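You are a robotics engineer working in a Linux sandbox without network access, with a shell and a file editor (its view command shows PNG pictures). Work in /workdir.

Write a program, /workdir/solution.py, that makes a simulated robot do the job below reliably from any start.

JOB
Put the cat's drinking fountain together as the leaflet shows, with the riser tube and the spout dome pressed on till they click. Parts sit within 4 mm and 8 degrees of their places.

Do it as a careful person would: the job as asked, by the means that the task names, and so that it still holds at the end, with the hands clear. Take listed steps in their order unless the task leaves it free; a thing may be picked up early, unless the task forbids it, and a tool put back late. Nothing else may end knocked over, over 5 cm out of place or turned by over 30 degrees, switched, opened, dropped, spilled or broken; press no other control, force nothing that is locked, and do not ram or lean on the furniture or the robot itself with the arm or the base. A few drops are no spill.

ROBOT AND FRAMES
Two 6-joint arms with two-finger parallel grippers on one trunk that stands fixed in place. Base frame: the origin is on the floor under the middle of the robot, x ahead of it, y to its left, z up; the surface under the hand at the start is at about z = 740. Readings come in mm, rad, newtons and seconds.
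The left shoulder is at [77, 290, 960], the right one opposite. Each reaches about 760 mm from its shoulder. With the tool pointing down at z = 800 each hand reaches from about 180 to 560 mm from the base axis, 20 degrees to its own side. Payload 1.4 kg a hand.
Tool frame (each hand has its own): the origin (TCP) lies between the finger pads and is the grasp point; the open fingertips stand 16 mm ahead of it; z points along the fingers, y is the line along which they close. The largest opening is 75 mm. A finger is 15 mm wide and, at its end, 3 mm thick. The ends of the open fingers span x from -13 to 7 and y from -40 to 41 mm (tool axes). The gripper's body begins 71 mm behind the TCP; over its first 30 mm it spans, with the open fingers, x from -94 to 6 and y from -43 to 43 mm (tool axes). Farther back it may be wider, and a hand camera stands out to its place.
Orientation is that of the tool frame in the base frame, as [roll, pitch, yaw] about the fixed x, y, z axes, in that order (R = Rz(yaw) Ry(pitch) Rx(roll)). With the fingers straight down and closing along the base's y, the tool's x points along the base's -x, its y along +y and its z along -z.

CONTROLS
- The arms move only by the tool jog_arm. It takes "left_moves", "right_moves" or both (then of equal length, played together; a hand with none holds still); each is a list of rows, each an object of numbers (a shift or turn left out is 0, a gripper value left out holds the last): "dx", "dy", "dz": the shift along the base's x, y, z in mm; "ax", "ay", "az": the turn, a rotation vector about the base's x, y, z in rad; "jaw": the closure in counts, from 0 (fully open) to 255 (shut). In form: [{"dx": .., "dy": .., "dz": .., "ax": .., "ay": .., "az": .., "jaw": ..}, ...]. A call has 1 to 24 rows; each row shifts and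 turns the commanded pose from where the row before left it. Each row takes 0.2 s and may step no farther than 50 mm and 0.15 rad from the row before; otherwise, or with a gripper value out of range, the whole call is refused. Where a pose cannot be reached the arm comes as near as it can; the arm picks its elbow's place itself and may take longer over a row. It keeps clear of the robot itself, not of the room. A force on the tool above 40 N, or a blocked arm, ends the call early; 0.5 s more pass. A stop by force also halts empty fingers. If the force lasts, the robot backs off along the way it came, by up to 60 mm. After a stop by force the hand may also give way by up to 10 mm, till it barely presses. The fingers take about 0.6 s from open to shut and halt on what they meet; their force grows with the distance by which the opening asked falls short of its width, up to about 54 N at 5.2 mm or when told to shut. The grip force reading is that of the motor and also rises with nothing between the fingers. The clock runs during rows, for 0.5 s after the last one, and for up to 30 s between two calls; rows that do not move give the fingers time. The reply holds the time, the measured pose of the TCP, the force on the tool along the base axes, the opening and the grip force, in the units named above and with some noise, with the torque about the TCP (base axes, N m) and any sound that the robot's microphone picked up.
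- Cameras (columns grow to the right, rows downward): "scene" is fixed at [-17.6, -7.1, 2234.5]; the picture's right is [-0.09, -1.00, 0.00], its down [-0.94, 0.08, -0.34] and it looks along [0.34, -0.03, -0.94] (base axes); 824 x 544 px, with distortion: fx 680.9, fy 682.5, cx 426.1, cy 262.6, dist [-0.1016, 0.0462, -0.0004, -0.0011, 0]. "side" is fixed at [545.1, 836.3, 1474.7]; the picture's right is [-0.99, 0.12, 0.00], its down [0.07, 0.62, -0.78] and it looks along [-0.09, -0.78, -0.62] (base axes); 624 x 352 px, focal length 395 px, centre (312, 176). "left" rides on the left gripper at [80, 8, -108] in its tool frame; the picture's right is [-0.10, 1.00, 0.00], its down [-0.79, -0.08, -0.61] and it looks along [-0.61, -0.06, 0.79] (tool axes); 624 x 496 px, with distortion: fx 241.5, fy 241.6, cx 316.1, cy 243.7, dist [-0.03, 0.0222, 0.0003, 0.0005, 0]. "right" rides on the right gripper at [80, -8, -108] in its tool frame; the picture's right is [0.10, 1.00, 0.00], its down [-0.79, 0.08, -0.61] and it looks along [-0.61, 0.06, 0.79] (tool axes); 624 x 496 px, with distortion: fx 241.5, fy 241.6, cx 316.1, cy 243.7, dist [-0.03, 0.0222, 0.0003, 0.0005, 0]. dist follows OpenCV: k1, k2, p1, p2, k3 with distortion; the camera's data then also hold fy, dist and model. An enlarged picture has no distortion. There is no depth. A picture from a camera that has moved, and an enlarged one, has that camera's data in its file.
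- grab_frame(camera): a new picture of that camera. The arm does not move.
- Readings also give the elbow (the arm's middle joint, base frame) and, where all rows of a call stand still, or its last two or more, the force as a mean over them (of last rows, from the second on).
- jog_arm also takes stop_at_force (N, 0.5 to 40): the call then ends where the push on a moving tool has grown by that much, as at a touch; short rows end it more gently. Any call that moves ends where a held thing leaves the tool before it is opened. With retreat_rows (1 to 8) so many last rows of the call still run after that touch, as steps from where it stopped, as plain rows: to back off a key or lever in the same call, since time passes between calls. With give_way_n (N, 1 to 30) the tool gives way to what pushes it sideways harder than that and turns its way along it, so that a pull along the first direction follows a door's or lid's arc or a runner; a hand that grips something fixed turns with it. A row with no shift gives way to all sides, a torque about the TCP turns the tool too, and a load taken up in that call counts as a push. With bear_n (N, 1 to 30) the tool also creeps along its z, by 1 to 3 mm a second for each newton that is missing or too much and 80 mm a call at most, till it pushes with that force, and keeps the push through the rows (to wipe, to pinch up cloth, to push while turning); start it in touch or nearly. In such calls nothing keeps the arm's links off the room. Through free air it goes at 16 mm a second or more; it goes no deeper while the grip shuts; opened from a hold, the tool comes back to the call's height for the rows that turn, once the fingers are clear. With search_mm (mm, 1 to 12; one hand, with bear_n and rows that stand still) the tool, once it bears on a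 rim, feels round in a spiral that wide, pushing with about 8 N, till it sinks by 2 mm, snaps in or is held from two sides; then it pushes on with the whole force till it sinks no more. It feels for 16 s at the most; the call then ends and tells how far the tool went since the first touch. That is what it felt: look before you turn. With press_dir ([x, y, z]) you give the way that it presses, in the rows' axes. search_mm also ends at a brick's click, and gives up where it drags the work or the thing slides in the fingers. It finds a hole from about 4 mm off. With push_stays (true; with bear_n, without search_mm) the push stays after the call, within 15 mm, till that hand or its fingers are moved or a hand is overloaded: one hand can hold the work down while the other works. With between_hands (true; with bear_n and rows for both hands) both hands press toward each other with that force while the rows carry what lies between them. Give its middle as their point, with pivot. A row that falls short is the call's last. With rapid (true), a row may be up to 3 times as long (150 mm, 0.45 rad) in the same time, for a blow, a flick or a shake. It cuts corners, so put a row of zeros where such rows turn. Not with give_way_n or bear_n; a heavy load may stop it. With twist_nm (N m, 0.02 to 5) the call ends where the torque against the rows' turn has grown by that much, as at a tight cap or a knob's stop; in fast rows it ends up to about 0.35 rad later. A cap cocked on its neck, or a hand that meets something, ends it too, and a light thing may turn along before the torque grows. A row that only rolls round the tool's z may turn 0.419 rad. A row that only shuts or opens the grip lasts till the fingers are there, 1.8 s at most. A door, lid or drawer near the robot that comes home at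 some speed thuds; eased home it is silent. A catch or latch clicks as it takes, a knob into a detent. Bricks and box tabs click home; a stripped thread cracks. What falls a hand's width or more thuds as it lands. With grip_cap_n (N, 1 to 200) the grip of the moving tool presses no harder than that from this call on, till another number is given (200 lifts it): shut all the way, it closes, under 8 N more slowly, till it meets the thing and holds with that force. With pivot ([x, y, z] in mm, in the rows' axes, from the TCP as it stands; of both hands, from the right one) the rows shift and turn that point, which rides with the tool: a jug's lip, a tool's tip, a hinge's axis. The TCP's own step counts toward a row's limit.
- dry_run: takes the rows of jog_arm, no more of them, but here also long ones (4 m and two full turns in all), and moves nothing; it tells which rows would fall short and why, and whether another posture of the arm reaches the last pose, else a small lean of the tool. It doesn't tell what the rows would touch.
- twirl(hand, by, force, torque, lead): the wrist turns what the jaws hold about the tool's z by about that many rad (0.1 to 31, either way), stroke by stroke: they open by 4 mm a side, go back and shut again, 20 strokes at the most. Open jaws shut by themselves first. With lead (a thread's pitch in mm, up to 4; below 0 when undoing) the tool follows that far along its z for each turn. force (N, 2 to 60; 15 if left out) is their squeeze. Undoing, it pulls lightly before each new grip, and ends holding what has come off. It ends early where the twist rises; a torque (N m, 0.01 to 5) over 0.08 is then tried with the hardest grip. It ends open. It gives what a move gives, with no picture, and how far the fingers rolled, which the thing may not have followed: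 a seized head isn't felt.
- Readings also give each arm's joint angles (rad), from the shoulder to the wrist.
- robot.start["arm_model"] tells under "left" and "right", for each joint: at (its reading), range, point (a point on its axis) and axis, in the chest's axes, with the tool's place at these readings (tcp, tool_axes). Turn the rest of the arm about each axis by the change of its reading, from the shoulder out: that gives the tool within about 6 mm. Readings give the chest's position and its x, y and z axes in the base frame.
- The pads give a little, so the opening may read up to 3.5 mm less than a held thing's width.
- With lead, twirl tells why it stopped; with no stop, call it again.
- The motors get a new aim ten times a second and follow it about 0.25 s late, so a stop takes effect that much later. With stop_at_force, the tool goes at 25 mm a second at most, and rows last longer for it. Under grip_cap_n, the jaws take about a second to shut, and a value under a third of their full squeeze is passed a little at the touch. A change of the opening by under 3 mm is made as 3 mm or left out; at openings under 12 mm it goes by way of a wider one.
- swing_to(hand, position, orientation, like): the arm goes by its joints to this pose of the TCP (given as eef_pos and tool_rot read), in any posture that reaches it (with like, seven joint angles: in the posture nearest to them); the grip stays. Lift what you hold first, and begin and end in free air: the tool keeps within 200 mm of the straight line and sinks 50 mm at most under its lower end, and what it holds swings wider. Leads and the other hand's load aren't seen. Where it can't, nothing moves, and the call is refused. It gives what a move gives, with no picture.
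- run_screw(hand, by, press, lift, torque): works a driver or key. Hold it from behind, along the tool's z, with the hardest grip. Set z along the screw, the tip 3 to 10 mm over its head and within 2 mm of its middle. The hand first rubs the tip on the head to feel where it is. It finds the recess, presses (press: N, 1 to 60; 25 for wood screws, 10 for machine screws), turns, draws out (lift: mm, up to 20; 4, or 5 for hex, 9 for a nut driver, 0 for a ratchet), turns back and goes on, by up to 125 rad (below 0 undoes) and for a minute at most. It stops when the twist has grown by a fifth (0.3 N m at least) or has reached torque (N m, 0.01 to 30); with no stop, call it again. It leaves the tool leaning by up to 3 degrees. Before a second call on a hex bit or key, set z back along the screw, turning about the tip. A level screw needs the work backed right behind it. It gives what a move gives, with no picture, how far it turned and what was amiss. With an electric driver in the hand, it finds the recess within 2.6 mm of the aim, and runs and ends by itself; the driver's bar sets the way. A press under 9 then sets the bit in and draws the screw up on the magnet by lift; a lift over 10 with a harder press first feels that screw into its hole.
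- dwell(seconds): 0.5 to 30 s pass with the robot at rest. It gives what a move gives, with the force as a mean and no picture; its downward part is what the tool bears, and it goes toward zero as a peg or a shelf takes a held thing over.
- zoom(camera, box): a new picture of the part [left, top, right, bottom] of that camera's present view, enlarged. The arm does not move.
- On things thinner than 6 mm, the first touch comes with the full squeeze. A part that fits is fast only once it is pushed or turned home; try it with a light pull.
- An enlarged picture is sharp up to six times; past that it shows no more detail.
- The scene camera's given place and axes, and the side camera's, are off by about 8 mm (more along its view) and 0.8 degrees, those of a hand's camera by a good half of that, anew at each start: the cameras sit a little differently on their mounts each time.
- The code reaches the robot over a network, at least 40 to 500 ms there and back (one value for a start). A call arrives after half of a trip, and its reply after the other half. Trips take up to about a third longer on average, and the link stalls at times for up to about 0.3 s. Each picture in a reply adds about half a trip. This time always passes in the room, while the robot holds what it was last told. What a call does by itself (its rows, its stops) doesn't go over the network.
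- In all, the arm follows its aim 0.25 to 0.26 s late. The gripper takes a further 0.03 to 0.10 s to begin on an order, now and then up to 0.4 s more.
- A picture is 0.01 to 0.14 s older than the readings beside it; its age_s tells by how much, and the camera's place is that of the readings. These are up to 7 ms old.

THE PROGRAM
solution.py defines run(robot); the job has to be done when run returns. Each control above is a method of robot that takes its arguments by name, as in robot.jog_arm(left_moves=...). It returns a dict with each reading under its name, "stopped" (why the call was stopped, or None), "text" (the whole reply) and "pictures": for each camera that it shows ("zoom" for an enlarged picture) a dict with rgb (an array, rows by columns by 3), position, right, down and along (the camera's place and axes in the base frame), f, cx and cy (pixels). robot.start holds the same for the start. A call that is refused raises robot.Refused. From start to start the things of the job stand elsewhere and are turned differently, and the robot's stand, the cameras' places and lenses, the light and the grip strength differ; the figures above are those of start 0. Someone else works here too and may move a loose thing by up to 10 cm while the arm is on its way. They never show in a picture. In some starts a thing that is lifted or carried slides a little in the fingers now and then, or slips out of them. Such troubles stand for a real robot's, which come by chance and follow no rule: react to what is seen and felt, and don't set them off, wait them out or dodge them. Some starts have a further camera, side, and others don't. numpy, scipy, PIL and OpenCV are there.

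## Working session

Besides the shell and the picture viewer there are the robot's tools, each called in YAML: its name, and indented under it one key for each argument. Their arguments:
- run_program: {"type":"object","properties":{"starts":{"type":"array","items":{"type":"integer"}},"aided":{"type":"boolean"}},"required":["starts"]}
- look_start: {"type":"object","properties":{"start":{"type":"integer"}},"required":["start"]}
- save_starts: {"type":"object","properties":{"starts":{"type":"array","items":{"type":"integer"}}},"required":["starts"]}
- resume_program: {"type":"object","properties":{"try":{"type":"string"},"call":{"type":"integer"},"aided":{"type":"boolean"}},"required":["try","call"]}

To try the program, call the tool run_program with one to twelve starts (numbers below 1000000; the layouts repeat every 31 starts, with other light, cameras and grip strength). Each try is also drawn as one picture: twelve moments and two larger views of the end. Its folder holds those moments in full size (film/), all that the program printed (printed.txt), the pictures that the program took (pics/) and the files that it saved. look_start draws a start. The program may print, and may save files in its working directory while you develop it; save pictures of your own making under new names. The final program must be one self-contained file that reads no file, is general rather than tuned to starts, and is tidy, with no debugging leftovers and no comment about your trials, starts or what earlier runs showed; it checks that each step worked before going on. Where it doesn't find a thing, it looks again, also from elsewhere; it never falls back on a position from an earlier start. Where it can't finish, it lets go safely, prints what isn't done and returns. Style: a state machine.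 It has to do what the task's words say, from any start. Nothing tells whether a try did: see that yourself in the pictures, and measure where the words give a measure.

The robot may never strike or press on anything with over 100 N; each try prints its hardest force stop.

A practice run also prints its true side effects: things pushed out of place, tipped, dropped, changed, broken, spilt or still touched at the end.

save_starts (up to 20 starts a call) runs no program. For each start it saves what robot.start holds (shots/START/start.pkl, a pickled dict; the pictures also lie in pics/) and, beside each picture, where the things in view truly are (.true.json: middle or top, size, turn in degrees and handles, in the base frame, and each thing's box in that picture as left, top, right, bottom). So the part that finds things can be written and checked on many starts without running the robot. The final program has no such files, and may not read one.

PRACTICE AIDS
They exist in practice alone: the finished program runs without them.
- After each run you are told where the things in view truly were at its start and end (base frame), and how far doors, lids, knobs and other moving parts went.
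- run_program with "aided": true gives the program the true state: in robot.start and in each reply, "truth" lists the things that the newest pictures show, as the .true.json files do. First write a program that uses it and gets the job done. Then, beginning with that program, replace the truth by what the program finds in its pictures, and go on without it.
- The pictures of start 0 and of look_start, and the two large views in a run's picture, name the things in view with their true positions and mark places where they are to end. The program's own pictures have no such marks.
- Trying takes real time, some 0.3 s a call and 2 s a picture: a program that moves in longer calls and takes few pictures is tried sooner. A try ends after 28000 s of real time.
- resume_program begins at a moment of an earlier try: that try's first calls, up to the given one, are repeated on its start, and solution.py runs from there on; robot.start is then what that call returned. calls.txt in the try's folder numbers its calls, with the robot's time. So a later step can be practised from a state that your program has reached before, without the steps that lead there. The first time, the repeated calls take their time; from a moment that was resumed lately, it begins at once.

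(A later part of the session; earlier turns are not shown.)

```bash
cd /workdir && cat dev/p4_fit.py
```

```text
# ---------------------------------------------------------------- fitting shapes to pictures

EDGE_BIAS = 0.03  # mm: the error of a shape's edges that no number of points averages out


class View:
    """A picture without distortion, and the pose of its camera."""

    def __init__(self, picture, pose=None):
        self.rgb = np.ascontiguousarray(picture['rgb'])
        self.focal = float(picture['f'])
        self.centre = np.array([picture['cx'], picture['cy']], float) - 0.5
        self.size = np.array(self.rgb.shape[1::-1])
        if picture.get('dist') is not None:
            lens = np.array([[self.focal, 0, self.centre[0]],
                             [0, picture.get('fy', self.focal), self.centre[1]], [0, 0, 1]])
            ideal = lens.copy()
            ideal[1, 1] = self.focal
            self.rgb = cv2.undistort(self.rgb, lens, np.array(picture['dist'], float), None, ideal)
        self.pose = camera_pose(picture) if pose is None else pose
        self.levels = [cv2.GaussianBlur(self.rgb.astype(np.float32), (0, 0), 0.6)]
        self.maps = {}

    @property
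    def eye(self):
        return self.pose[:3, 3]

    def level(self, k):
        while len(self.levels) <= k:
            self.levels.append(cv2.pyrDown(self.levels[-1]))
        return self.levels[k]

    def project(self, points):
        seen = apply(inv(self.pose), points)
        return seen[..., :2] / np.maximum(seen[..., 2:], 1.0) * self.focal + self.centre

    def on_level(self, pixels, z):
        """Where the rays through these pixels meet the level plane at height z."""
        pixels = np.asarray(pixels, float)
        rays = np.concatenate([(pixels - self.centre) / self.focal, np.ones_like(pixels[..., :1])], -1)
        rays = rays @ self.pose[:3, :3].T
        return self.eye + rays * (z - self.eye[2]) / np.minimum(rays[..., 2:], -1e-3)

    def contains(self, pixels, margin=3):
        return ((pixels > margin) & (pixels < self.size - 1 - margin)).all(-1)

    def sample(self, pixels, level=0):
        pixels = (pixels / 2 ** level).astype(np.float32)
        return cv2.remap(self.level(level), pixels[..., 0], pixels[..., 1], cv2.INTER_LINEAR,
                         borderMode=cv2.BORDER_REPLICATE)


def camera_pose(picture):
    pose = shift(*picture['position'])
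    axes = np.array([picture['right'], picture['down'], picture['along']], float).T
    pose[:3, :3] = Rotation.from_matrix(axes).as_matrix()
    return pose


class Edges:
    """The edge points of a shape that show in a view, with the triangles of screen in the way."""

    def __init__(self, view, shape, pose, screen=None, most=700):
        index, outline, side = shape.edges_seen(apply(inv(pose), view.eye))
        world = apply(pose, shape.points[index])
        keep = view.contains(view.project(world))
        if screen is not None:
            keep[keep] = ~hidden(screen, view.eye, world[keep], 0.6)
        self.share = shape.length[index[keep]].sum() / max(shape.length[index].sum(), 1e-6)
        keep = np.flatnonzero(keep)
        if len(keep) > most:
            keep = keep[np.linspace(0, len(keep) - 1, most).astype(int)]
        self.view, self.index, self.outline = view, index[keep], outline[keep]
        self.points = shape.points[self.index]
        self.along = shape.along[self.index] * -side[keep, None]
        self.tint = np.where(self.outline[:, None], shape.tint[self.index], np.float32(1 / 3))
        self.weight = np.minimum(shape.length[self.index] / 2.5, 1)

    def place(self, pose):
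        """Pixels of the points, and the unit normals of their edges, toward the lighter side."""
        pixels = self.view.project(apply(pose, self.points))
        ahead = self.view.project(apply(pose, self.points + 0.1 * self.along)) - pixels
        ahead /= np.maximum(norm(ahead), 1e-9)[:, None]
        return pixels, np.c_[-ahead[:, 1], ahead[:, 0]]

    def contrast(self, pixels, normals, level, reach):
        """The colour step across each edge, at offsets of -reach to reach pixels of that level."""
        across = np.arange(-reach - 1, reach + 2)[None, :, None] * normals[:, None] * 2 ** level
        along = np.c_[normals[:, 1], -normals[:, 0]][:, None] * 1.5 * 2 ** level
        line = sum(self.view.sample(pixels[:, None] + across + k * along, level) for k in (-1, 0, 1))
        change = line[:, 2:] - line[:, :-2]
        expected = np.einsum('ijk,ik->ij', change, self.tint)
        return np.maximum(expected, 0.2 * norm(change)) / (line.mean((1, 2))[:, None] + 90)

    def slopes(self, pose, normals):
        """How far each edge moves along its normal (pixels) with a nudge of the pose."""
        world = apply(pose, self.points)
        seen = apply(inv(self.view.pose), world)
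        grad = np.c_[normals, -np.einsum('ij,ij->i', normals, seen[:, :2]) / seen[:, 2]]
        grad = (grad * (self.view.focal / seen[:, 2:])) @ self.view.pose[:3, :3].T
        return np.c_[grad, np.cross(world - pose[:3, 3], grad)]

    def nearest(self, pose, level, width):
        """For each point: its edge's normal, the offset (pixels) to the picture's edges nearby,
        and how much that offset can be trusted."""
        pixels, normals = self.place(pose)
        reach = int(np.ceil(2.5 * width)) + 1
        step = self.contrast(pixels, normals, level, reach)
        before, here, after = step[:, :-2], step[:, 1:-1], step[:, 2:]
        peak = (here >= before) & (here > after)
        offset = np.arange(1 - reach, reach) + 0.5 * (before - after) / np.minimum(before + after - 2 * here, -1e-6)
        pull = peak * salience(here) * np.exp(-0.5 * (np.clip(offset, -99, 99) / width) ** 2)
        total = pull.sum(1)
        mean = (pull * offset * peak).sum(1) / np.maximum(total, 1e-9)
        return normals, mean * 2 ** level, total / (total + 0.25) * self.weight

    def match(self, pose, level=0):
        """The share of the edges that the picture shows right where they should be."""
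        if len(self.index) < 8:
            return 0.0
        step = self.contrast(*self.place(pose), level, 4)
        near = step[:, 3:6].max(1)
        crest = near >= np.maximum(step[:, 2], step[:, 6])
        return float(np.average(salience(near) * crest, weights=self.weight))


def salience(step):
    return step ** 2 / (step ** 2 + 0.1 ** 2)


class Fit:
    """A fitted pose, how well it matches, how much of the shape showed, and its information matrix."""

    def __init__(self, pose, match=0.0, share=0.0, info=np.zeros((6, 6))):
        self.pose, self.match, self.share, self.info = pose, match, share, info
        self.is_good = match >= 0.37 and share >= 0.12


def spread(mm, degrees):
    """A covariance of a pose from standard deviations, one or three for shift and for turn."""
    return np.diag(np.r_[np.broadcast_to(mm, 3), np.broadcast_to(rad(degrees), 3)] ** 2)


def refine(view, shape, pose, cov, screen=None, prior=None, coarse=2):
    """Moves pose until the shape's edges lie on the picture's, held to the prior by cov."""
    prior = pose if prior is None else prior
    scale = view.focal / norm(apply(pose, shape.corners.mean(0)) - view.eye)
    stiff = np.linalg.inv(cov)
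    seen_from = None
    for level, width in [(k, 1.6) for k in range(coarse, -1, -1)] + [(0, 0.9)]:
        eye = apply(inv(pose), view.eye)
        if seen_from is None or norm(eye - seen_from) > 0.01 * norm(eye):
            edges, seen_from = Edges(view, shape, pose, screen, 600), eye
        if len(edges.index) < 8:
            return Fit(pose)
        for _ in range(6):
            normals, offset, trust = edges.nearest(pose, level, width)
            slopes = edges.slopes(pose, normals)
            trust = trust / ((2.0 * width * 2 ** level) ** 2 + (EDGE_BIAS * scale) ** 2 * trust.sum())
            info = slopes.T @ (slopes * trust[:, None])
            step = np.linalg.solve(info + stiff, slopes.T @ (trust * offset) - stiff @ between(prior, pose))
            pose = nudge(pose, 1.3 * step)
            if np.abs(slopes @ step).max() < 0.1 * 2 ** level:
                break
    return Fit(pose, max(edges.match(pose, k) for k in range(1 + (scale > 5))), edges.share, info)


def slide(view, shape, pose, reach, screen=None, count=1):
    """The best poses (score, pose) found by sliding the shape across the picture by up to reach mm."""
    edges = Edges(view, shape, pose, screen, 250)
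    if len(edges.index) < 8:
        return []
    scale = view.focal / apply(inv(view.pose) @ pose, edges.points.mean(0))[2]
    pixels, normals = edges.place(pose)
    size = np.ptp(pixels, axis=0).max()
    level = int(np.clip(np.ceil(np.log2(max(min(reach * scale / 25, size / 40), size / 150))), 0, 4))
    span = int(np.clip(reach * scale / 2 ** level, 2, MAP_BORDER - 2))
    bins = np.round(np.arctan2(normals[:, 1], normals[:, 0]) / np.pi * 8).astype(int) % 16
    cells = np.round(pixels / 2 ** level).astype(int) + MAP_BORDER
    score = np.zeros((2 * span + 1, 2 * span + 1), np.float32)
    for (u, v), k, tint, weight in zip(cells, bins, edges.tint.tolist(), edges.weight):
        score += weight * edge_maps(view, level, tuple(tint))[k, v - span:v + span + 1, u - span:u + span + 1]
    score /= edges.weight.sum()
    crests = np.argwhere(score >= cv2.dilate(score, np.ones((5, 5))))
    crests = crests[np.argsort(-score[tuple(crests.T)])[:count]]
    moves = (crests[:, ::-1] - span) * 2 ** level / scale @ view.pose[:3, :2].T
    return [(float(score[v, u]), shift(*move) @ pose) for (v, u), move in zip(crests, moves)]


def locate(view, shape, prior, cov, screen=None):
    """The best fit of a shape that is expected at prior, give or take cov."""
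    stiff = np.linalg.inv(cov)
    reach = 3 * np.sqrt(np.linalg.eigvalsh(cov[:3, :3])[-1])
    fits = [refine(view, shape, prior, cov, screen, prior, coarse) for coarse in (1, 2)]
    if reach > 4:
        found = slide(view, shape, prior, reach, screen, 3)
        fits += [refine(view, shape, pose, cov, screen, prior) for score, pose in found
                 if score > 0.75 * found[0][0]]

    def merit(fit):
        off = between(prior, fit.pose)
        return fit.match - 0.002 * (off @ stiff @ off)

    return max(fits, key=merit)


MAP_BORDER = 80


def edge_maps(view, level, tint):
    """For sixteen directions, how clearly the picture rises in that tint at or beside each pixel."""
    if (level, tint) not in view.maps:
        image = view.level(level)
        mixed = image @ np.float32(tint)
        gx, gy = cv2.Sobel(mixed, -1, 1, 0, scale=0.25), cv2.Sobel(mixed, -1, 0, 1, scale=0.25)
        steep = np.hypot(gx, gy) + 1e-6
        clear = salience(0.7 * steep / (cv2.blur(image.mean(2), (5, 5)) + 30))
        maps = []
        for a in np.arange(16) * np.pi / 8:
            lined = np.maximum((np.float32(np.cos(a)) * gx + np.float32(np.sin(a)) * gy) / steep, 0) ** 8
            maps.append(np.pad(cv2.GaussianBlur(clear * lined, (0, 0), 0.7), MAP_BORDER))
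        view.maps[level, tint] = np.array(maps)
    return view.maps[level, tint]
```

```bash
cd /workdir && cat dev/p5_arm.py
```

```text
# ---------------------------------------------------------------- the arms

UPPER, FORE, FORE_BEND, WRIST = 264.0, np.hypot(60, 245), np.arctan2(60, 245), 74.0
WRIST_TO_TCP = np.array([44.0, 0.0, 166.3])
JOINT_LOW = np.array([-2.0, -1.53, FORE_BEND + 0.12, -1.53, -1.53, -2.055])
JOINT_HIGH = np.array([2.0, 2.05, 3.05, 1.53, 1.53, 2.055])
JOINT_PLAY = np.array([0.0045, 0.015, 0.0075, 0.009, 0.0105, 0.007])
JOINT_PACE = np.array([0.07, 0.07, 0.08, 0.08, 0.1, 0.12])
JOINT_STIFFNESS = np.array([70.0, 70.0, 70.0, 14.0, 14.0, 12.0]) * 1000


def forward(root, q):
    fore, hand = q[1] + q[2] - FORE_BEND, q[1] + q[2] + q[3]
    out = 20 + UPPER * np.sin(q[1]) + FORE * np.sin(fore) + WRIST * np.sin(hand)
    up = UPPER * np.cos(q[1]) + FORE * np.cos(fore) + WRIST * np.cos(hand)
    return (flat(*root, q[0]) @ shift(out, 0, up) @ turn('y', hand) @ turn('x', q[4]) @ turn('z', q[5])
            @ shift(*WRIST_TO_TCP))


def inverse(root, poses):
    """Joint angles for any array of tool poses; an arm that falls short is given as straight."""
    axes = poses[..., :3, :3]
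    wrist = poses[..., :3, 3] - axes @ WRIST_TO_TCP - root
    swing = np.arctan2(wrist[..., 1], wrist[..., 0])
    c, s = np.cos(swing)[..., None], np.sin(swing)[..., None]
    ahead, aside = c * axes[..., 0, :] + s * axes[..., 1, :], c * axes[..., 1, :] - s * axes[..., 0, :]
    hand = np.arctan2(ahead[..., 2], axes[..., 2, 2]) % (2 * np.pi)
    out = np.hypot(wrist[..., 0], wrist[..., 1]) - 20 - WRIST * np.sin(hand)
    up = wrist[..., 2] - WRIST * np.cos(hand)
    bend = np.arccos(np.clip((out ** 2 + up ** 2 - UPPER ** 2 - FORE ** 2) / (2 * UPPER * FORE), -1, 1))
    upper = np.arctan2(out, up) - np.arctan2(FORE * np.sin(bend), UPPER + FORE * np.cos(bend))
    return np.stack([swing, upper, bend + FORE_BEND, hand - upper - bend - FORE_BEND,
                     -np.arcsin(np.clip(aside[..., 2], -1, 1)), np.arctan2(aside[..., 0], aside[..., 1])], -1)


def joint_room(q):
    """How far (rad) the nearest joint is from its end; a nearly straight elbow counts as one."""
    return np.minimum(np.minimum(q - JOINT_LOW, JOINT_HIGH - q).min(-1), (q[..., 2] - FORE_BEND - 0.3) / 2)


def pointing(yaw, tilt=0.0):
    """The tool pointing down with its body toward yaw, the fingers swung that way by tilt."""
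    return turn('z', yaw) @ turn('y', np.pi - tilt)


class Arm:
    """One arm. Poses given to it and by it are true ones: the readings put right by the error
    that the hand camera has shown. Commands make up for the play that friction gives each joint."""

    def __init__(self, robot, side):
        self.robot, self.side = robot, side
        self.sign = 1 if side == 'left' else -1
        self.root = np.array(robot.start['arm_model'][side]['point'][0], float) * (1, 1, 0)
        self.root += robot.start['chest position']
        self.error = np.zeros(6)
        self.sag = np.zeros(6)
        self.travel = np.zeros(6)
        self.q, self.snapped, self.aim_is_sure = None, False, True
        self.load = (0.0, np.zeros(3))
        self.note(robot.start)
        self.aim = self.read
        self.mount = inv(self.read) @ camera_pose(robot.start['pictures'][side])

    def note(self, reply):
        read = shift(*reply[self.side + '_eef_pos'])
        read[:3, :3] = Rotation.from_euler('xyz', reply[self.side + '_tool_rot']).as_matrix()
        self.set_reading(read)
        self.opening = reply[self.side + '_opening']
        self.force = np.array(reply[self.side + '_wrist_force'])
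        self.is_shut = reply[self.side + '_finger_force'] > 10
        self.reply = reply
        self.snapped |= any(sound in reply.get('text', '') for sound in ('snap', 'click'))

    def set_reading(self, read):
        q = inverse(self.root, read)
        if self.q is not None:
            self.travel += np.abs(q - self.q)
        self.read, self.q = read, q

    def error_axes(self, swing):
        return np.kron(np.eye(2), turn('z', swing)[:3, :3])

    def true_pose(self, q):
        return nudge(forward(self.root, q), self.error_axes(q[0]) @ self.error)

    @property
    def pose(self):
        return nudge(self.read, self.error_axes(self.q[0]) @ self.error)

    def faces(self):
        """Triangles that roughly cover the arm."""
        upper = flat(*self.root, self.q[0]) @ shift(20) @ turn('y', self.q[1])
        fore = upper @ shift(0, 0, UPPER) @ turn('y', self.q[2] - FORE_BEND)
        return np.concatenate([apply(upper, LINK), apply(fore, LINK), apply(self.pose, hand_faces(self.opening))])

    def joints(self, poses):
        """The joint readings at which the tool truly stands at these poses."""
        wrist = poses[..., :3, 3] - poses[..., :3, :3] @ WRIST_TO_TCP - self.root
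        swing = np.arctan2(wrist[..., 1], wrist[..., 0])
        around = Rotation.from_rotvec(swing.reshape(-1, 1) * (0, 0, 1)).as_matrix().reshape(*swing.shape, 3, 3)
        undo = cv2.Rodrigues(-self.error[3:])[0]
        read = poses.copy()
        read[..., :3, :3] = around @ undo @ np.swapaxes(around, -1, -2) @ poses[..., :3, :3]
        read[..., :3, 3] -= around @ self.error[:3]
        return inverse(self.root, read)

    def send(self, aims, jaw=None, rest=0, **options):
        """Commands these poses, a row or more each. Returns why the arm stopped early, if it did."""
        rows, last = [], self.aim
        for aim in aims:
            step = between(last, aim)
            count = int(max(norm(step[:3]) / 48, norm(step[3:]) / 0.145)) + 1
            rows += [dict(zip(('dx', 'dy', 'dz', 'ax', 'ay', 'az'), (step / count).tolist()))] * count
            last = aim
        rows += [{'dx': 0.0}] * max(rest, not rows)
        if jaw is not None:
            rows[0] = dict(rows[0], jaw=int(round(np.clip(255 * (1 - jaw / WIDEST), 0, 255))))
        for first in range(0, len(rows), 24):
            self.note(self.robot.jog_arm(**{self.side + '_moves': rows[first:first + 24]}, **options))
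            if self.reply['stopped']:
                self.aim, self.aim_is_sure = self.read, False
                return self.reply['stopped']
        self.aim = last
        return None

    def command(self, path, **options):
        """Commands these joint angles, with the lead that the sag and the load call for."""
        path = [np.clip(q + self.bias(q), JOINT_LOW - 0.004, JOINT_HIGH + 0.004) for q in path]
        return self.send([forward(self.root, q) for q in path], **options)

    def bias(self, q):
        weight, point = self.load
        return self.sag + (self.lead_for((0, 0, weight), point, q) if weight else 0)

    def renew_aim(self):
        """After a stop the commanded pose is known only roughly: this sets it anew, in free air."""
        aim = forward(self.root, self.q + self.bias(self.q))
        try:
            self.note(self.robot.swing_to(hand=self.side, position=aim[:3, 3].tolist(),
                                          orientation=Rotation.from_matrix(aim[:3, :3]).as_euler('xyz').tolist(),
                                          like=list(self.reply[self.side + '_joint angles'])))
        except self.robot.Refused:
            return
        self.aim, self.aim_is_sure = aim, not self.reply['stopped']

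    def follow(self, path, free=True, **options):
        """Moves through joint readings, one a row. In free air it learns how far the joints sag."""
        commands, last, way, before = [], self.q, np.zeros(6), self.q
        for q in path:
            moving = np.abs(q - last) > 0.002
            way = np.where(moving, np.sign(q - last), way)
            last = np.where(moving, q, last)
            commands.append(q + way * JOINT_PLAY)
        stopped = self.command(commands, **options)
        if free and not stopped and self.aim_is_sure:
            lag = inverse(self.root, self.aim) - self.q - way * JOINT_PLAY - self.bias(self.q)
            if np.abs(lag).max() > 0.09:
                self.aim, self.aim_is_sure = self.read, False
                return 'the arm fell short'
            self.sag += 0.45 * (np.abs(self.q - before) > 0.012) * np.clip(lag, -0.02, 0.02)
        return stopped

    def line(self, target, pace, start=None):
        """Joint readings along the straight way to a true pose, gently begun and ended."""
        start = self.pose if start is None else start
        step = between(start, target)
        count = int(max(norm(step[:3]) / pace, norm(step[3:]) / (0.004 * pace)) * 1.25) + 1
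        return self.joints(np.array([nudge(start, step * k) for k in eased(count)]))

    def move(self, target, pace=12.0, **options):
        return self.follow(self.line(target, pace), **options)

    def relax(self, **options):
        """Takes all push off the joints, so that the hand stays where it is."""
        return self.command([self.q], **options)

    def slopes(self, point, q):
        """How a point (tool's frame) answers to each joint."""
        places = [apply(forward(self.root, q + step), point) for step in np.eye(7, 6) * 1e-4]
        return (np.array(places[:6]) - places[6]).T / 1e-4

    def miss(self, target, point=(0, 0, 0)):
        return between(self.pose @ shift(*point), target @ shift(*point))

    def lead_for(self, force, point, q):
        """How far the commands must lead the joints for that force (N) at a point of the tool."""
        return self.slopes(point, q).T @ force / JOINT_STIFFNESS

    def trace(self, stops, pace):
        """Goes through several poses, on a way where it may meet something."""
        lines = [self.line(stop, pace, start) for start, stop in zip([self.pose, *stops], stops)]
        return self.follow(np.concatenate(lines), free=False)

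    def wriggle(self, target, radius, angle):
        """Bears down toward a pose while it circles and turns to and fro about the upright, ever wider."""
        steps = [np.array([radius * np.cos(0.8 * k), radius * np.sin(0.8 * k), 0, 0, 0, angle * np.sin(0.55 * k)])
                 * (k + 4) / 26 for k in range(23)]
        return self.follow(self.joints(np.array([nudge(target, step) for step in steps] + [target])), free=False)

    def press(self, point):
        """Presses straight down with a point of the tool, ever harder, till something snaps or the
        command leads by as much as the robot allows."""
        for force in range(4, 33, 2):
            lead = self.lead_for((0, 0, -force), point, self.q)
            if lead[1] > 0.175 or self.command([self.q + lead], rest=2) or self.snapped:
                break
        return self.command([self.q + lead * k for k in (0.6, 0.3, 0.1)])


def eased(count):
    """Fractions of a way, one a row, that start and end slowly."""
    speed = np.minimum(np.minimum(np.arange(1, count + 1), np.arange(count, 0, -1)), 2.5)
    return np.cumsum(speed) / speed.sum()
```

```bash
cd /workdir && cat dev/p6_world.py
```

```text
# ---------------------------------------------------------------- what is known of the room

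SIDES = ('left', 'right')
FRAMES = (*SIDES, 'left camera', 'right camera', 'scene camera', 'fingers', *SHAPES)
FIT_FLOOR = spread(0.12, 0.12)


def skew(v):
    return np.array([[0, -v[2], v[1]], [v[2], 0, -v[0]], [-v[1], v[0], 0]])


class World:
    """A Kalman filter over all poses. A frame's pose is kept in its parent's axes: a loose part's
    in the room's (parent None), a held part's in the tool's, a fitted part's in the tank's."""

    def __init__(self, robot):
        self.robot = robot
        self.arms = {side: Arm(robot, side) for side in SIDES}
        self.slot = {name: slice(6 * k, 6 * k + 6) for k, name in enumerate(FRAMES)}
        self.cov = np.zeros((6 * len(FRAMES),) * 2)
        self.parent, self.local = dict.fromkeys(SIDES), {}
        self.shapes, self.table = dict(SHAPES), np.array([(350.0, -100), (350, 100), (500, 0)])
        self.fitted = []  # the parts that are in their places
        self.last_seen = {}  # the poses of things that have gone missing
        self.refuted = collections.defaultdict(list)  # the places where a thing only seemed to be
        self.votes = {}  # for things whose turn is in doubt: what speaks for each further right angle
        self.failures = []  # (side, tool pose) where something went wrong
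        for side, arm in self.arms.items():
            self.loosen(side, spread(5, 3))
            self.put(side + ' camera', side, arm.mount, spread(4.5, 0.5))
        self.put('scene camera', None, camera_pose(robot.start['pictures']['scene']), spread(10, 0.8))

    def things(self):
        """The things whose places are known."""
        return [name for name in SHAPES if name in self.local and (self.parent[name] != 'tank' or 'tank' in self.local)]

    def contents(self, parent):
        return [name for name in SHAPES if name in self.local and self.parent[name] == parent]

    def pose(self, name):
        if name is None:
            return np.eye(4)
        if name in self.arms:
            return self.arms[name].pose
        return self.pose(self.parent[name]) @ self.local[name]

    def put(self, name, parent, local, cov):
        self.parent[name], self.local[name] = parent, local
        self.votes.pop(name, None)
        self.cov[self.slot[name]] = self.cov[:, self.slot[name]] = 0
        self.loosen(name, cov)

    def hand_over(self, name, parent, cov):
        """Gives a thing another parent, where it is; it may move by cov as it changes over."""
        change = np.eye(len(self.cov))
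        change[self.slot[name]] = np.kron(np.eye(2), self.pose(parent)[:3, :3].T) @ self.relative(name, parent)[0]
        self.cov = change @ self.cov @ change.T
        self.parent[name], self.local[name] = parent, inv(self.pose(parent)) @ self.pose(name)
        self.loosen(name, cov)

    def loosen(self, name, cov):
        self.cov[self.slot[name], self.slot[name]] += cov

    def forget(self, name):
        if name in self.things():
            self.last_seen[name] = self.pose(name)
        self.local.pop(name, None)

    def refute(self, name):
        self.refuted[name].append(self.local.pop(name)[:2, 3])

    def whole(self, name):
        """A thing's shape with all that is in it."""
        shape = SHAPES[name]
        for part in self.contents(name):
            shape = shape.joined(SHAPES[part], self.local[part])
        return shape

    def mark_table(self):
        """Where things have stood, there is table."""
        for name in self.contents(None):
            self.table = np.concatenate([self.table, apply(self.pose(name), underside(SHAPES[name], 999))[:, :2]])

    def slopes(self, name, point):
        """How a frame moves at this point of the room with each number of the state."""
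        slopes = np.zeros((6, len(self.cov)))
        while name is not None:
            axes = turn('z', self.arms[name].q[0]) if name in self.arms else self.pose(self.parent[name])
            axes, lever = axes[:3, :3], point - self.pose(name)[:3, 3]
            slopes[:, self.slot[name]] = np.block([[axes, -skew(lever) @ axes], [0 * axes, axes]])
            name = self.parent[name]
        return slopes

    def relative(self, name, other):
        """The slopes and the covariance of a frame's pose as seen from another."""
        point = self.pose(name)[:3, 3]
        slopes = self.slopes(name, point) - self.slopes(other, point)
        return slopes, slopes @ self.cov @ slopes.T + spread(0.02, 0.01)

    def learn(self, name, camera, fit):
        """Takes in a fit that was made with this filter's pose and covariance as its prior."""
        pull = (fit.info + np.linalg.inv(self.relative(name, camera)[1])) @ between(self.pose(name), fit.pose)
        damp = np.linalg.inv(np.eye(6) + fit.info @ FIT_FLOOR)
        self.update(name, camera, damp @ fit.info, damp @ pull)

    def settle(self, name, pose, cov):
        """Takes in that a thing rests at a pose, as its parent sees it, give or take cov."""
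        info = np.linalg.inv(cov)
        self.update(name, self.parent[name], info, info @ between(self.pose(name), pose))

    def update(self, name, other, info, pull):
        slopes, cov = self.relative(name, other)
        gain = self.cov @ slopes.T @ np.linalg.inv(np.eye(6) + info @ cov)
        step = gain @ pull
        self.cov -= gain @ info @ slopes @ self.cov
        self.cov = (self.cov + self.cov.T) / 2
        for side, arm in self.arms.items():
            arm.error += step[self.slot[side]]
        for frame in self.local:
            self.local[frame] = nudge(self.local[frame], step[self.slot[frame]])

    def age(self, side):
        """An arm's error changes as it travels, and by the backlash of its joints."""
        arm = self.arms[side]
        way = norm(arm.travel * (400, 400, 300, 240, 170, 80))
        backlash = np.minimum(arm.travel[[4, 0, 1]] * (100, 300, 150), (0.4, 1.8, 0.7))
        self.loosen(side, spread(backlash + min(0.015 * way, 4), min(0.15 * backlash.max() + 0.004 * way, 1.5)))
        arm.travel = np.zeros(6)

    # ------------------------------------------------------------ pictures

    def pixels(self, source, points):
        """Where points of the room show in the plain picture of 'left', 'right' or 'scene'."""
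        lens = self.robot.start['pictures'][source]
        seen = apply(inv(self.pose(source + ' camera')), points)
        rays = np.clip(seen[:, :2] / np.maximum(seen[:, 2:], 1), -1.5, 1.5)
        square = (rays ** 2).sum(1, keepdims=True)
        bend = lens.get('dist', (0, 0))
        return rays * (1 + bend[0] * square + bend[1] * square ** 2) * lens['f'] + (lens['cx'], lens['cy'])

    def view(self, source, points, margin):
        """An enlarged picture of these points and margin mm around them."""
        lens = self.robot.start['pictures'][source]
        size = np.array(lens['rgb'].shape[1::-1])
        pixels = self.pixels(source, points)
        border = margin * lens['f'] / norm(points - self.pose(source + ' camera')[:3, 3]).min()
        low, high = np.clip(pixels.min(0) - border, 0, size), np.clip(pixels.max(0) + border, 0, size)
        half = size / 2 * max(((high - low) / size).max(), 1 / 6)
        middle = np.clip((low + high) / 2, half, size - half)
        box = np.r_[middle - half, middle + half].round().astype(int).tolist()
        picture = self.robot.zoom(camera=source, box=box)['pictures']['zoom']
        if source in self.arms:
            arm = self.arms[source]
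            arm.set_reading(camera_pose(picture) @ inv(arm.mount))
            self.age(source)
        return View(picture, self.pose(source + ' camera'))

    def corners(self, names):
        return np.concatenate([apply(self.pose(name), SHAPES[name].corners) for name in names])

    def screen(self, name, points, view):
        """The triangles that may hide a thing that lies within these points."""
        pixels = view.project(points)
        low, high = pixels.min(0) - 40, pixels.max(0) + 40
        faces = [TRUNK, *(arm.faces() for arm in self.arms.values())]
        for other in self.things():
            pixels = view.project(self.corners([other]))
            if other != name and (pixels.max(0) > low).all() and (pixels.min(0) < high).all():
                faces.append(apply(self.pose(other), self.shapes[other].faces))
        return np.concatenate(faces)

    def measure(self, name, source, view):
        """Fits a thing in a view, and learns from the fit if it is a good one. A poor fit is tried
        again as if the thing had been nudged."""
        camera = source + ' camera'
        view.pose = self.pose(camera)
        screen = self.screen(name, self.corners([name]), view)

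        def attempt(spin=0.0):
            pose = self.pose(name) @ turn('z', spin)
            return locate(view, self.shapes[name], pose, self.relative(name, camera)[1], screen)

        fit = attempt()
        if name in self.votes and fit.share > 0.4:
            fit = self.vote(name, [fit] + [attempt(k * np.pi / 2) for k in range(1, len(self.votes[name]))])
        if fit.match < 0.58 and fit.share > 0.2 and name not in self.fitted:
            before = self.cov.copy()
            self.loosen(name, spread(7, 7) if self.parent[name] else standing_doubt(name, self.pose(name), 10, 8))
            other = attempt()
            if other.match > max(fit.match + 0.1, 0.45):
                fit = other
            else:
                self.cov = before
        if fit.is_good:
            self.learn(name, camera, fit)
        return fit

    def vote(self, name, fits):
        """Turns a thing by as many right angles as its fits so far speak for, and gives that fit."""
        votes = self.votes[name] + fits[0].share * np.array([fit.match for fit in fits])
        best = votes.argmax()
        self.local[name] = self.local[name] @ turn('z', best * np.pi / 2)
        self.votes[name] = np.roll(votes, -best)
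        if votes[best] - np.sort(votes)[-2] > 0.2:
            del self.votes[name]
        return fits[best]

    def look(self, source, names, framed, margin=5.0):
        """Takes a picture of the framed things, and fits the named ones. Gives the fits by name."""
        if source in self.arms:
            self.age(source)
        doubt = max(np.trace(self.relative(name, source + ' camera')[1][:3, :3]) for name in framed)
        view = self.view(source, self.corners(framed), margin + 2 * np.sqrt(doubt))
        return {name: self.measure(name, source, view) for name in names
                if name in framed or view.contains(view.project(self.corners([name]))).any()}

    def calibrate(self, side):
        """Finds how the hand's camera sits, from where the fingers show. Gives the match."""
        arm, camera = self.arms[side], side + ' camera'
        shape = Shape(finger_solids(arm.opening), (), (-0.6, -0.3, -0.1), 2.0)
        shape.shade[:] = 0
        view = self.view(side, apply(arm.pose, shape.corners[shape.corners[:, 2] > -45]), 12)
        self.put('fingers', side, np.eye(4), spread(0.05, 0.05))
        fit = locate(view, shape, arm.pose, self.relative('fingers', camera)[1], apply(arm.pose, HAND_BODY))
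        if fit.match > 0.35:
            self.learn('fingers', camera, fit)
        return fit.match
```

```bash
cd /workdir && cat dev/p7_plan.py
```

```text
# ---------------------------------------------------------------- room for the hand

MARGINS = np.array([0, 1, 2, 3, 5, 8, 12, 20])


class Relief:
    """A height map of things (shape, pose) that stand on a floor, grown by several margins."""

    def __init__(self, members, floor=TABLE, low=(0, -800), size=(1100, 1600)):
        self.floor, self.low = floor, np.array(low)
        heights = np.zeros(size, np.uint8)
        faces = np.concatenate([np.zeros((0, 3, 3))] + [apply(pose, shape.faces) for shape, pose in members])
        faces = faces[np.cross(faces[:, 1] - faces[:, 0], faces[:, 2] - faces[:, 0])[:, 2] > 0.01]
        tops = np.clip(faces[..., 2].max(1) - floor, 0, 255).round()
        for k in np.argsort(tops):
            corners = ((faces[k, :, 1::-1] - self.low[::-1]) * 16).round().astype(np.int32)
            cv2.fillConvexPoly(heights, corners, tops[k], shift=4)
        layers = [heights]
        for grow in np.diff(MARGINS):
            layers.append(cv2.dilate(layers[-1], cv2.getStructuringElement(cv2.MORPH_ELLIPSE, (2 * grow + 1,) * 2)))
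        self.layers = np.stack(layers, -1)

    def cells(self, points):
        index = np.clip((points[..., :2] - self.low + 0.5).astype(int), 0, np.array(self.layers.shape[:2]) - 1)
        return self.layers[index[..., 0], index[..., 1]]

    def is_bare(self, points):
        """Whether nothing stands within the widest margin of sets of points (..., n, 3)."""
        return (self.cells(points)[..., -1] == 0).all(-1)

    def needed_lift(self, points, margin):
        """How far sets of points (..., n, 3) must rise to be clear by that margin."""
        heights = self.cells(points)[..., np.searchsorted(MARGINS, margin)]
        return (heights + self.floor + margin - points[..., 2]).max(-1)

    def clearance(self, points):
        """The widest of the margins that sets of points (..., n, 3) keep; -1 if they touch."""
        room = points[..., 2:] - self.floor
        clear = (self.cells(points) + MARGINS * 0.7 <= room).all(-2)
        return np.r_[-1, MARGINS][clear.sum(-1)]


def hand_points(opening):
    """Points on those sides of the hand that may meet something, in the tool's frame."""
    points = []
    for z in (16, 12, 8, 3, -2, -8, -14, -20, -27, -34, -41, -48, -55, -62):
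        x0, x1, y0, y1 = (np.interp(z, FINGER[:, 0], FINGER[:, k]) for k in range(1, 5))
        for x in np.linspace(min(x0, np.interp(z, (-46, -8, 16), (-96, -28, 0))), x1, 4 if z > -10 else 7):
            points += [(x, side * (opening / 2 + y), z) for side in (1, -1) for y in (y0, y1)]
    points += [(x, y, -60) for x in np.linspace(-98, 8, 12) for y in np.linspace(-46, 46, 9)]
    points += [(x, y, z) for x in (-98, 8) for y in (-46, 0, 46) for z in (-80, -100)]
    points += [(x, y, -114) for x in range(0, 80, 10) for y in (-12, 12)]
    for middle, radius in (((89, 0, -120), 22), ((-44, 0, -166), 50), ((-44, 0, -215), 45)):
        points += list(middle + radius * np.vstack([np.eye(3), -np.eye(3)]))
    return np.array(points, float)


def carried(poses, points):
    """Sets of points (..., n, 3) put into the room by poses (..., 4, 4)."""
    return points @ np.swapaxes(poses[..., :3, :3], -1, -2) + poses[..., None, :3, 3]


def underside(shape, step=9.0):
    """Points that cover a shape's footprint, at its lowest level."""
    low, high = shape.corners.min(0), shape.corners.max(0)
    x, y = (np.linspace(low[k], high[k], int((high[k] - low[k]) / step) + 2) for k in range(2))
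    return np.array([(a, b, 0.0) for a in x for b in y])


def bulk(shape):
    """Points that cover a shape, whichever way up it is."""
    return np.concatenate([underside(shape), shape.points[::len(shape.points) // 120 + 1]])


# ---------------------------------------------------------------- grips

TILTS = (-15, 0, 12, 24, 36, 48)


def grip_pose(middle, yaw, offset, tilt):
    """The tool's pose with its pads at middle; a tilted finger reaches no deeper than an upright one."""
    deeper = 8 * np.cos(tilt) + max(7 * np.sin(tilt), -3.6 * np.sin(tilt)) - 8
    return flat(*middle, yaw) @ shift(offset, 0, deeper) @ pointing(0, tilt) @ shift(2, 0, -8)


def grips(*holds):
    """Ways to hold a part: the tool's pose in the part's frame, the width held, and a cost."""
    return [(grip_pose(middle, rad(yaw), offset, rad(tilt)), width, abs(offset) / 25 + ((tilt - 8) / 30) ** 2)
            for middle, yaws, width, offsets in holds for yaw in yaws for offset in offsets for tilt in TILTS]


ROUND = range(0, 360, 15)
GRIPS = {
    'tank': grips(*[((0, y, 72), (0, 180), 3, (0,)) for y in (-73.5, 73.5)],
                  *[((x, 0, 72), (90, 270), 3, (0,)) for x in (-83.5, 83.5)]),
    'pump': grips(((0, 0, 22), (90, 270), 44, (0, -6)), ((0, 0, 22), (0, 180), 36, (0, -10))),
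    'foam': grips(((0, 0, 20), (90,), 44, (0, -4)), ((0, 0, 20), (0,), 22, (0,))),
    'cover': grips(((0, 0, 27), (90, 270), 58, (0, -12, -24))),
    'riser': grips(((0, 0, 68), (0,), 16, (0,))),
    'deck': grips(((0, AXIS_Y, 14.5), ROUND, 28, (0,))),
    'filter': grips(((0, 0, 16), (0,), 46, (0, -12, -28))),
    'plate': grips(((0, AXIS_Y, 20), ROUND, 32, (0,))),
    'dome': grips(((0, 0, 20.5), (0,), 50, (0,))),
}
# A block may be taken askew by these angles: the closing fingers square it.
TWISTS = dict.fromkeys(('pump', 'foam', 'filter'), rad([0, -9, 9, -18, 18])) | {'cover': rad([0, -7, 7])}

# ---------------------------------------------------------------- entries

# A part enters its opening on a slant: one corner dips in first, set aside to where it is free, and
# is then drawn against the opening's side while the part is levelled. An entry gives the opening's
# height over the part's place and its half size, the mm aside, the slant's degrees and the corners.
Entry = collections.namedtuple('Entry', 'height half aside slant corners')
BOX = np.array([(1, -1), (-1, -1), (1, 1), (-1, 1)])
RING = np.array([(np.cos(a), np.sin(a)) for a in rad([270, 90, 0, 180, 45, 225, 135, 315])])
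ENTRIES = {'pump': Entry(8.2, (22, 18), -4, 8, BOX), 'foam': Entry(8.2, (11, 11), -3.5, 16, RING[:1]),
           'cover': Entry(8.2, (26.5, 35.5), 3.3, 5, BOX[:2]), 'riser': Entry(12, (5, 5), 2.5, 12, RING),
           'deck': Entry(69, (8.5, 8.5), 3.5, 12, RING), 'filter': Entry(5.3, (45, 23), -4, 5, BOX),
           'plate': Entry(44, (8.5, 8.5), 3.5, 12, RING), 'dome': Entry(15, (8.5, 8.5), 3.5, 12, RING)}
# Before their entries foam and cover pass the pump's top, level and shifted along y by so many mm.
PUMP_TOP, PAST_PUMP = 34, {'foam': -3, 'cover': 0}
# A tray that is threaded on the riser meets the tank's rim at this height over its place.
RIMS = {'deck': 31, 'plate': 6}


def guide(name):
    """The point of a part that has to be right at its opening."""
    return (0, AXIS_Y, 0) if name in RIMS else (0, 0, 0)


def slanted(name, corner, share, aside, above):
    """A part's pose, seen from its place, on a share of its slant: that corner is lowest, so far
    above the opening, and set aside by so many times the entry's measure."""
    entry = ENTRIES[name]
    down = corner / entry.half / norm(corner / entry.half)
    pivot = shift(*corner * entry.half) @ shift(*guide(name))
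    step = np.r_[corner * entry.aside * aside, entry.height + above,
                 np.cross((0, 0, 1), (*down, 0)) * rad(entry.slant) * share]
    return nudge(pivot, step) @ inv(pivot)


# ---------------------------------------------------------------- planning

LEG_COST = 4.0
OPEN_TO_TAKE, OPEN_TO_LEAVE = 20.0, 9.0


def reach_cost(arm, tools):
    """What it costs an arm to work at tool poses and above them; infinite where it can't."""
    room = np.minimum(joint_room(arm.joints(tools)), joint_room(arm.joints(shift(0, 0, 60) @ tools)))
    return np.where(room > 0.07, 2.5 * np.maximum(1 - room / 0.3, 0) ** 2, np.inf)


def crowding(clearance):
    return np.where(clearance >= 2, np.maximum(3 / np.maximum(clearance, 1) - 0.3, 0), np.inf)


def tank_relief(names):
    """The tank with these parts in their places, in its own frame."""
    members = [(SHAPES['tank'], np.eye(4))] + [(SHAPES[name], PLACES[name]) for name in names]
    return Relief(members, 0, (-250, -250), (500, 500))


class Room:
    """The free space as it is known, without some things and what is in them."""

    def __init__(self, world, without=()):
        self.world = world
        names = [name for name in world.things() if name not in without and world.parent[name] not in without]
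        self.relief = Relief([(SHAPES[name], world.pose(name)) for name in names])
        self.left, self.right = max(world.table[:, 1].max(), 420) + 30, min(world.table[:, 1].min(), -420) - 30

    def clearance(self, points):
        x, y, z = np.moveaxis(points, -1, 0)
        trunk = ((x < 178) & (z < 880)) | ((x < 140) & (z < 960))
        shoulders = (np.hypot(x - 77, np.abs(y) - 290) < 85) & (z < 1015)
        return np.where((trunk | shoulders).any(-1), -1, self.relief.clearance(points))

    def astray(self, points):
        """A cost for going sideways past all known things, where a wall may stand."""
        beyond = np.maximum(points[..., 1].max(-1) - self.left, self.right - points[..., 1].min(-1))
        return (np.maximum(beyond, 0) / 25) ** 2

    def cost(self, points):
        return crowding(self.clearance(points)) + self.astray(points)

    def spots(self, name):
        """Poses at which a part would stand free on the table."""
        yaws = np.arange(0, 2 * np.pi / SYMMETRY[name] - 0.01, rad(15))
        poses = np.array([flat(x, y, TABLE, yaw) for x in range(250, 640, 25) for y in range(-400, 401, 25)
                          for yaw in yaws])
        planes = ConvexHull(self.world.table).equations
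        outline = carried(poses, underside(SHAPES[name], 999))
        poses = poses[(outline[..., :2] @ planes[:, :2].T + planes[:, 2] < 0).all((1, 2))]
        return poses[self.relief.is_bare(carried(poses, underside(SHAPES[name], 15)))]

    def way(self, arm, target, points):
        """Joint readings, a row each, of a clear way to a pose; None if there is none."""
        best, goal = (np.inf, None), arm.joints(target)
        low = min(arm.pose[2, 3], target[2, 3])
        for pull, rise in itertools.product((0, 60, 140), (0, 40, 80, 120, 170, 230)):
            stops = [arm.q, raised(arm, arm.pose, low + rise, pull), raised(arm, target, low + rise, pull), goal]
            if any(q is None for q in stops):
                continue
            path = np.concatenate([a + np.outer(eased(int(np.abs((b - a) / JOINT_PACE).max()) + 2), b - a)
                                   for a, b in zip(stops, stops[1:]) if np.abs(b - a).max() > 1e-3] or [[goal]])
            swept = carried(np.array([arm.true_pose(q) for q in path]), points)
            clear = self.clearance(swept)
            ends = np.minimum(norm(swept - swept[0]).max(-1), norm(swept - swept[-1]).max(-1))
            wanted = np.minimum(20, min(clear[0], clear[-1]) + ends / 4)
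            cost = 0.02 * len(path) + np.maximum(wanted - clear, 0).max() + self.astray(swept).max()
            if cost < best[0] and not ((clear < 0) & (ends > 30)).any():
                best = cost, path
        return best[1]


def raised(arm, pose, level, pull):
    """The joints for a pose lifted to a level and drawn toward the shoulder by pull, or as needed."""
    inward = arm.root[:2] - pose[:2, 3]
    poses = [shift(*inward / norm(inward) * way, max(level - pose[2, 3], 0)) @ pose
             for way in range(pull, pull + 150, 10) if way == 0 or norm(inward) - way > 220]
    return next((q for q in map(arm.joints, poses) if joint_room(q) > 0.0), None)


Leg = collections.namedtuple('Leg', 'side take grip width target final')


class Planner:
    """Finds how to bring a part to a goal: at once, or with stops on the table to change the grip
    or the hand. Costs are kept by pose, arm, turn of the part's symmetry and grip."""

    def __init__(self, world, name, without=()):
        self.world, self.name, self.room = world, name, Room(world, (name, *without))
        self.holder = world.parent[name] if world.parent[name] in SIDES else None
        own = [(inv(world.local[name]), world.arms[self.holder].opening, 0)] if self.holder else []
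        self.grips, self.widths, self.costs = (np.array(column) for column in zip(*GRIPS[name], *own))
        count = SYMMETRY[name]
        self.turns = np.array([turn('z', 2 * np.pi * k / count) for k in range(count)])
        self.tools = self.turns[:, None] @ self.grips
        self.twists = TWISTS.get(name, np.zeros(1))

    def hands(self, spare):
        points = {width: hand_points(min(width + spare, WIDEST)) for width in set(self.widths)}
        return np.array([points[width] for width in self.widths])

    def rough(self, poses, wanted=True):
        """Costs of reach alone."""
        wanted = np.broadcast_to(wanted, self.tools.shape[:2])
        costs = np.full((len(poses), 2, *wanted.shape), np.inf)
        for k, arm in enumerate(self.world.arms.values()):
            costs[:, k, wanted] = reach_cost(arm, poses[:, None] @ self.tools[wanted])
        return costs + self.costs / 2

    def exact(self, pose, spare=OPEN_TO_TAKE):
        """Costs of reach, of crowding and of what has gone wrong there before."""
        tools = pose @ self.tools
        costs = self.rough(pose[None])[0] + self.room.cost(carried(tools, self.hands(spare)))
        for side, failed in self.world.failures:
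            off = inv(failed) @ tools
            alike = (norm(off[..., :3, 3]) < 30) & (np.trace(off[..., :3, :3], 0, -2, -1) > 1 + 2 * np.cos(rad(22)))
            costs[SIDES.index(side)] += 3 * alike
        return costs

    def taking(self):
        """The poses as which the part may be taken, one for each twist, and their costs."""
        poses = np.array([self.world.pose(self.name) @ turn('z', twist) for twist in self.twists])
        return poses, np.array([self.exact(pose) + 15 * twist ** 2 for pose, twist in zip(poses, self.twists)])

    def view_cost(self):
        """A cost for a poor view of the part as it goes in. The tank's wall may hide the part, and a
        tray hides the tank unless the camera is on the collar's side."""
        if self.name in ('deck', 'plate'):
            aside = np.abs(np.arctan2(self.tools[..., 1, 1], self.tools[..., 0, 1]))
            return np.where(aside < rad(62), 2.0 * aside ** 2, np.inf)
        points = apply(PLACES[self.name], SHAPES[self.name].points[::5])
        eyes = carried(PLACES[self.name] @ self.tools, self.world.local['left camera'][None, :3, 3]).reshape(-1, 3)
        shares = [hidden(SHAPES['tank'].faces, eye, points, 8).mean() for eye in eyes]
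        return 5.0 * np.reshape(shares, self.tools.shape[:2]) ** 2

    def slants(self):
        """The part's poses in the tank's frame as it enters with each of its corners."""
        return np.array([PLACES[self.name] @ slanted(self.name, corner, 1, 1, -3)
                         for corner in ENTRIES[self.name].corners])

    def fitting(self):
        """Costs of the grips inside the tank, wherever that stands."""
        relief = tank_relief(list(PLACES)[:list(PLACES).index(self.name)])
        seated = relief.clearance(carried(PLACES[self.name] @ self.tools, self.hands(OPEN_TO_LEAVE)))
        entering = relief.clearance(carried(self.slants()[:, None, None] @ self.tools, self.hands(0))).max(0)
        return crowding(seated) + np.maximum(4 - entering, 0) / 2 + self.view_cost()

    def goal_costs(self, goal):
        costs = self.exact(goal, OPEN_TO_LEAVE)
        if self.name == 'tank':
            return costs
        strain = self.rough(self.world.pose('tank') @ self.slants()).min(0) - self.costs / 2
        return costs + self.fitting() + np.minimum(strain, 3) / 2

    def nearest_spot(self):
        """The free pose on the table at which the held part can be set down soonest; None if none."""
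        spots = self.room.spots(self.name)
        costs = self.rough(spots, np.arange(len(self.grips)) == len(self.grips) - 1)
        costs = costs[:, SIDES.index(self.holder), :, -1]
        costs += norm(spots[:, :2, 3] - self.world.pose(self.name)[:2, 3])[:, None] / 100
        for k, spin in zip(*np.unravel_index(np.argsort(costs, None)[:200], costs.shape)):
            if np.isfinite(costs[k, spin] + self.exact(spots[k])[SIDES.index(self.holder), spin, -1]):
                return spots[k] @ self.turns[spin]
        return None

    def route(self, goal):
        """The first leg of the best route; None if there is no route."""
        takes = self.taking()[1]
        if self.holder:
            takes[:] = np.inf
            takes[0, SIDES.index(self.holder), 0, -1] = 0
        poses = np.array([self.world.pose(self.name), goal])
        costs = np.array([takes.min(0), self.goal_costs(goal)])
        if costs.min(2).sum(0).min() > LEG_COST + 1:
            spots = thinned(self.room.spots(self.name), 700)
            poses, costs = np.concatenate([poses, spots]), np.concatenate([costs, self.rough(spots)])
        checked = {0, 1}
        while True:
            legs = cheapest(costs.min(2))
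            unchecked = {node for node, _, _ in legs} - checked
            if not unchecked:
                break
            for node in unchecked:
                costs[node] = self.exact(poses[node])
            checked |= unchecked
        if not legs:
            return None
        node, arm, grip = legs[0]
        first, last = (costs[k, arm, :, grip].argmin() for k in (0, node))
        twist, held = self.twists[takes[:, arm, first, grip].argmin()], self.tools[first, grip]
        target = poses[node] @ self.turns[last] @ inv(self.turns[first])
        return Leg(SIDES[arm], turn('z', twist) @ held, held, self.widths[grip], target, node == 1)


def lookout(world, point, distance):
    """An arm and a pose, above all parts, from which its camera sees a point past the fingers."""
    best, room, hand = (np.inf, None, None), Room(world), hand_points(WIDEST)
    for arm in world.arms.values():
        sight = arm.mount[:3, 3] + distance * np.array([-np.sin(rad(16)), 0, np.cos(rad(16))])
        toward = np.arctan2(point[1] - arm.root[1], point[0] - arm.root[0])
        for swing, tilt in itertools.product(rad(range(-60, 61, 20)), rad(range(-12, 61, 12))):
            pose = shift(*point) @ pointing(toward + swing, tilt) @ shift(*-sight)
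            pose[2, 3] = max(pose[2, 3], TABLE + 165)
            cost = reach_cost(arm, pose) + room.cost(apply(pose, hand)) + swing ** 2 + 3 * tilt ** 2
            cost += norm(pose[:3, 3] - arm.pose[:3, 3]) / 400
            if cost < best[0] and (pose[0, 3] < 500 or 'leaflet' in world.local):
                best = cost, arm, pose
    return best[1:]


def thinned(poses, most):
    return poses[np.random.default_rng(0).permutation(len(poses))[:most]]


def cheapest(costs):
    """Legs (pose, arm, grip) from pose 0 to pose 1, given each pose's cost with each arm and grip."""
    to_go = np.full(len(costs), np.inf)
    to_go[1] = 0
    stages = [to_go]
    for _ in range(2):
        held = (costs + to_go[:, None, None]).min(0)
        to_go = np.minimum(to_go, (costs + held).min((1, 2)) + LEG_COST)
        to_go[0] = np.inf
        stages.append(to_go)
    legs, node = [], 0
    for to_go in stages[::-1]:
        total = costs[node] + costs + to_go[:, None, None]
        if node != 1 and np.isfinite(total.min()):
            legs.append(np.unravel_index(total.argmin(), total.shape))
            node = legs[-1][0]
    return legs


def trip_cost(take, fit):
    """The likely cost of bringing a part in, from the costs (..., arm, grip) at its two ends."""
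    same_hand = (take.min(-1) + fit.min(-1)).min(-1) + LEG_COST + 1
    other_hand = np.minimum(take.min((-2, -1)), 40) + np.minimum(fit.min((-2, -1)), 40) + 2.5 * LEG_COST
    return np.minimum(np.minimum((take + fit).min((-2, -1)), same_hand), other_hand)


def best_tank_pose(world, names):
    """Where the tank should stand so that these parts go in most easily; None if it does already."""
    mover, tank = Planner(world, 'tank'), tank_relief(['riser'])
    poses = np.concatenate([[world.pose('tank')], thinned(mover.room.spots('tank'), 1200)])
    take = mover.exact(poses[0])
    moving = np.minimum((take + mover.rough(poses)).min((1, 2, 3)), take.min() + LEG_COST + 2) + LEG_COST
    moving[0] = 0
    parts, bound = [], moving.copy()
    for k, name in enumerate(names):
        planner = Planner(world, name, ('tank', *names[:k]))
        (starts, take), inside = planner.taking(), planner.fitting()
        fit = (planner.rough(poses @ PLACES[name], np.isfinite(inside)) + inside).min(2)
        usable = np.isfinite(take).any(1)
        hands = carried(starts[:, None, None] @ planner.tools, planner.hands(OPEN_TO_TAKE))[usable]
        parts.append((take, usable, hands, fit))
        bound += trip_cost(take.min((0, 2)), fit)
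    best = (np.inf, 0)
    for k in [0, *np.argsort(bound)[:150]]:
        if bound[k] < best[0]:
            total = moving[k]
            for take, usable, hands, fit in parts:
                hindrance = np.zeros(usable.shape)
                hindrance[usable] = crowding(tank.clearance(apply(inv(poses[k]), hands)))
                total += trip_cost((take + hindrance[:, None]).min((0, 2)), fit[k])
            best = min(best, (total, k))
    return poses[best[1]] if best[1] else None
```

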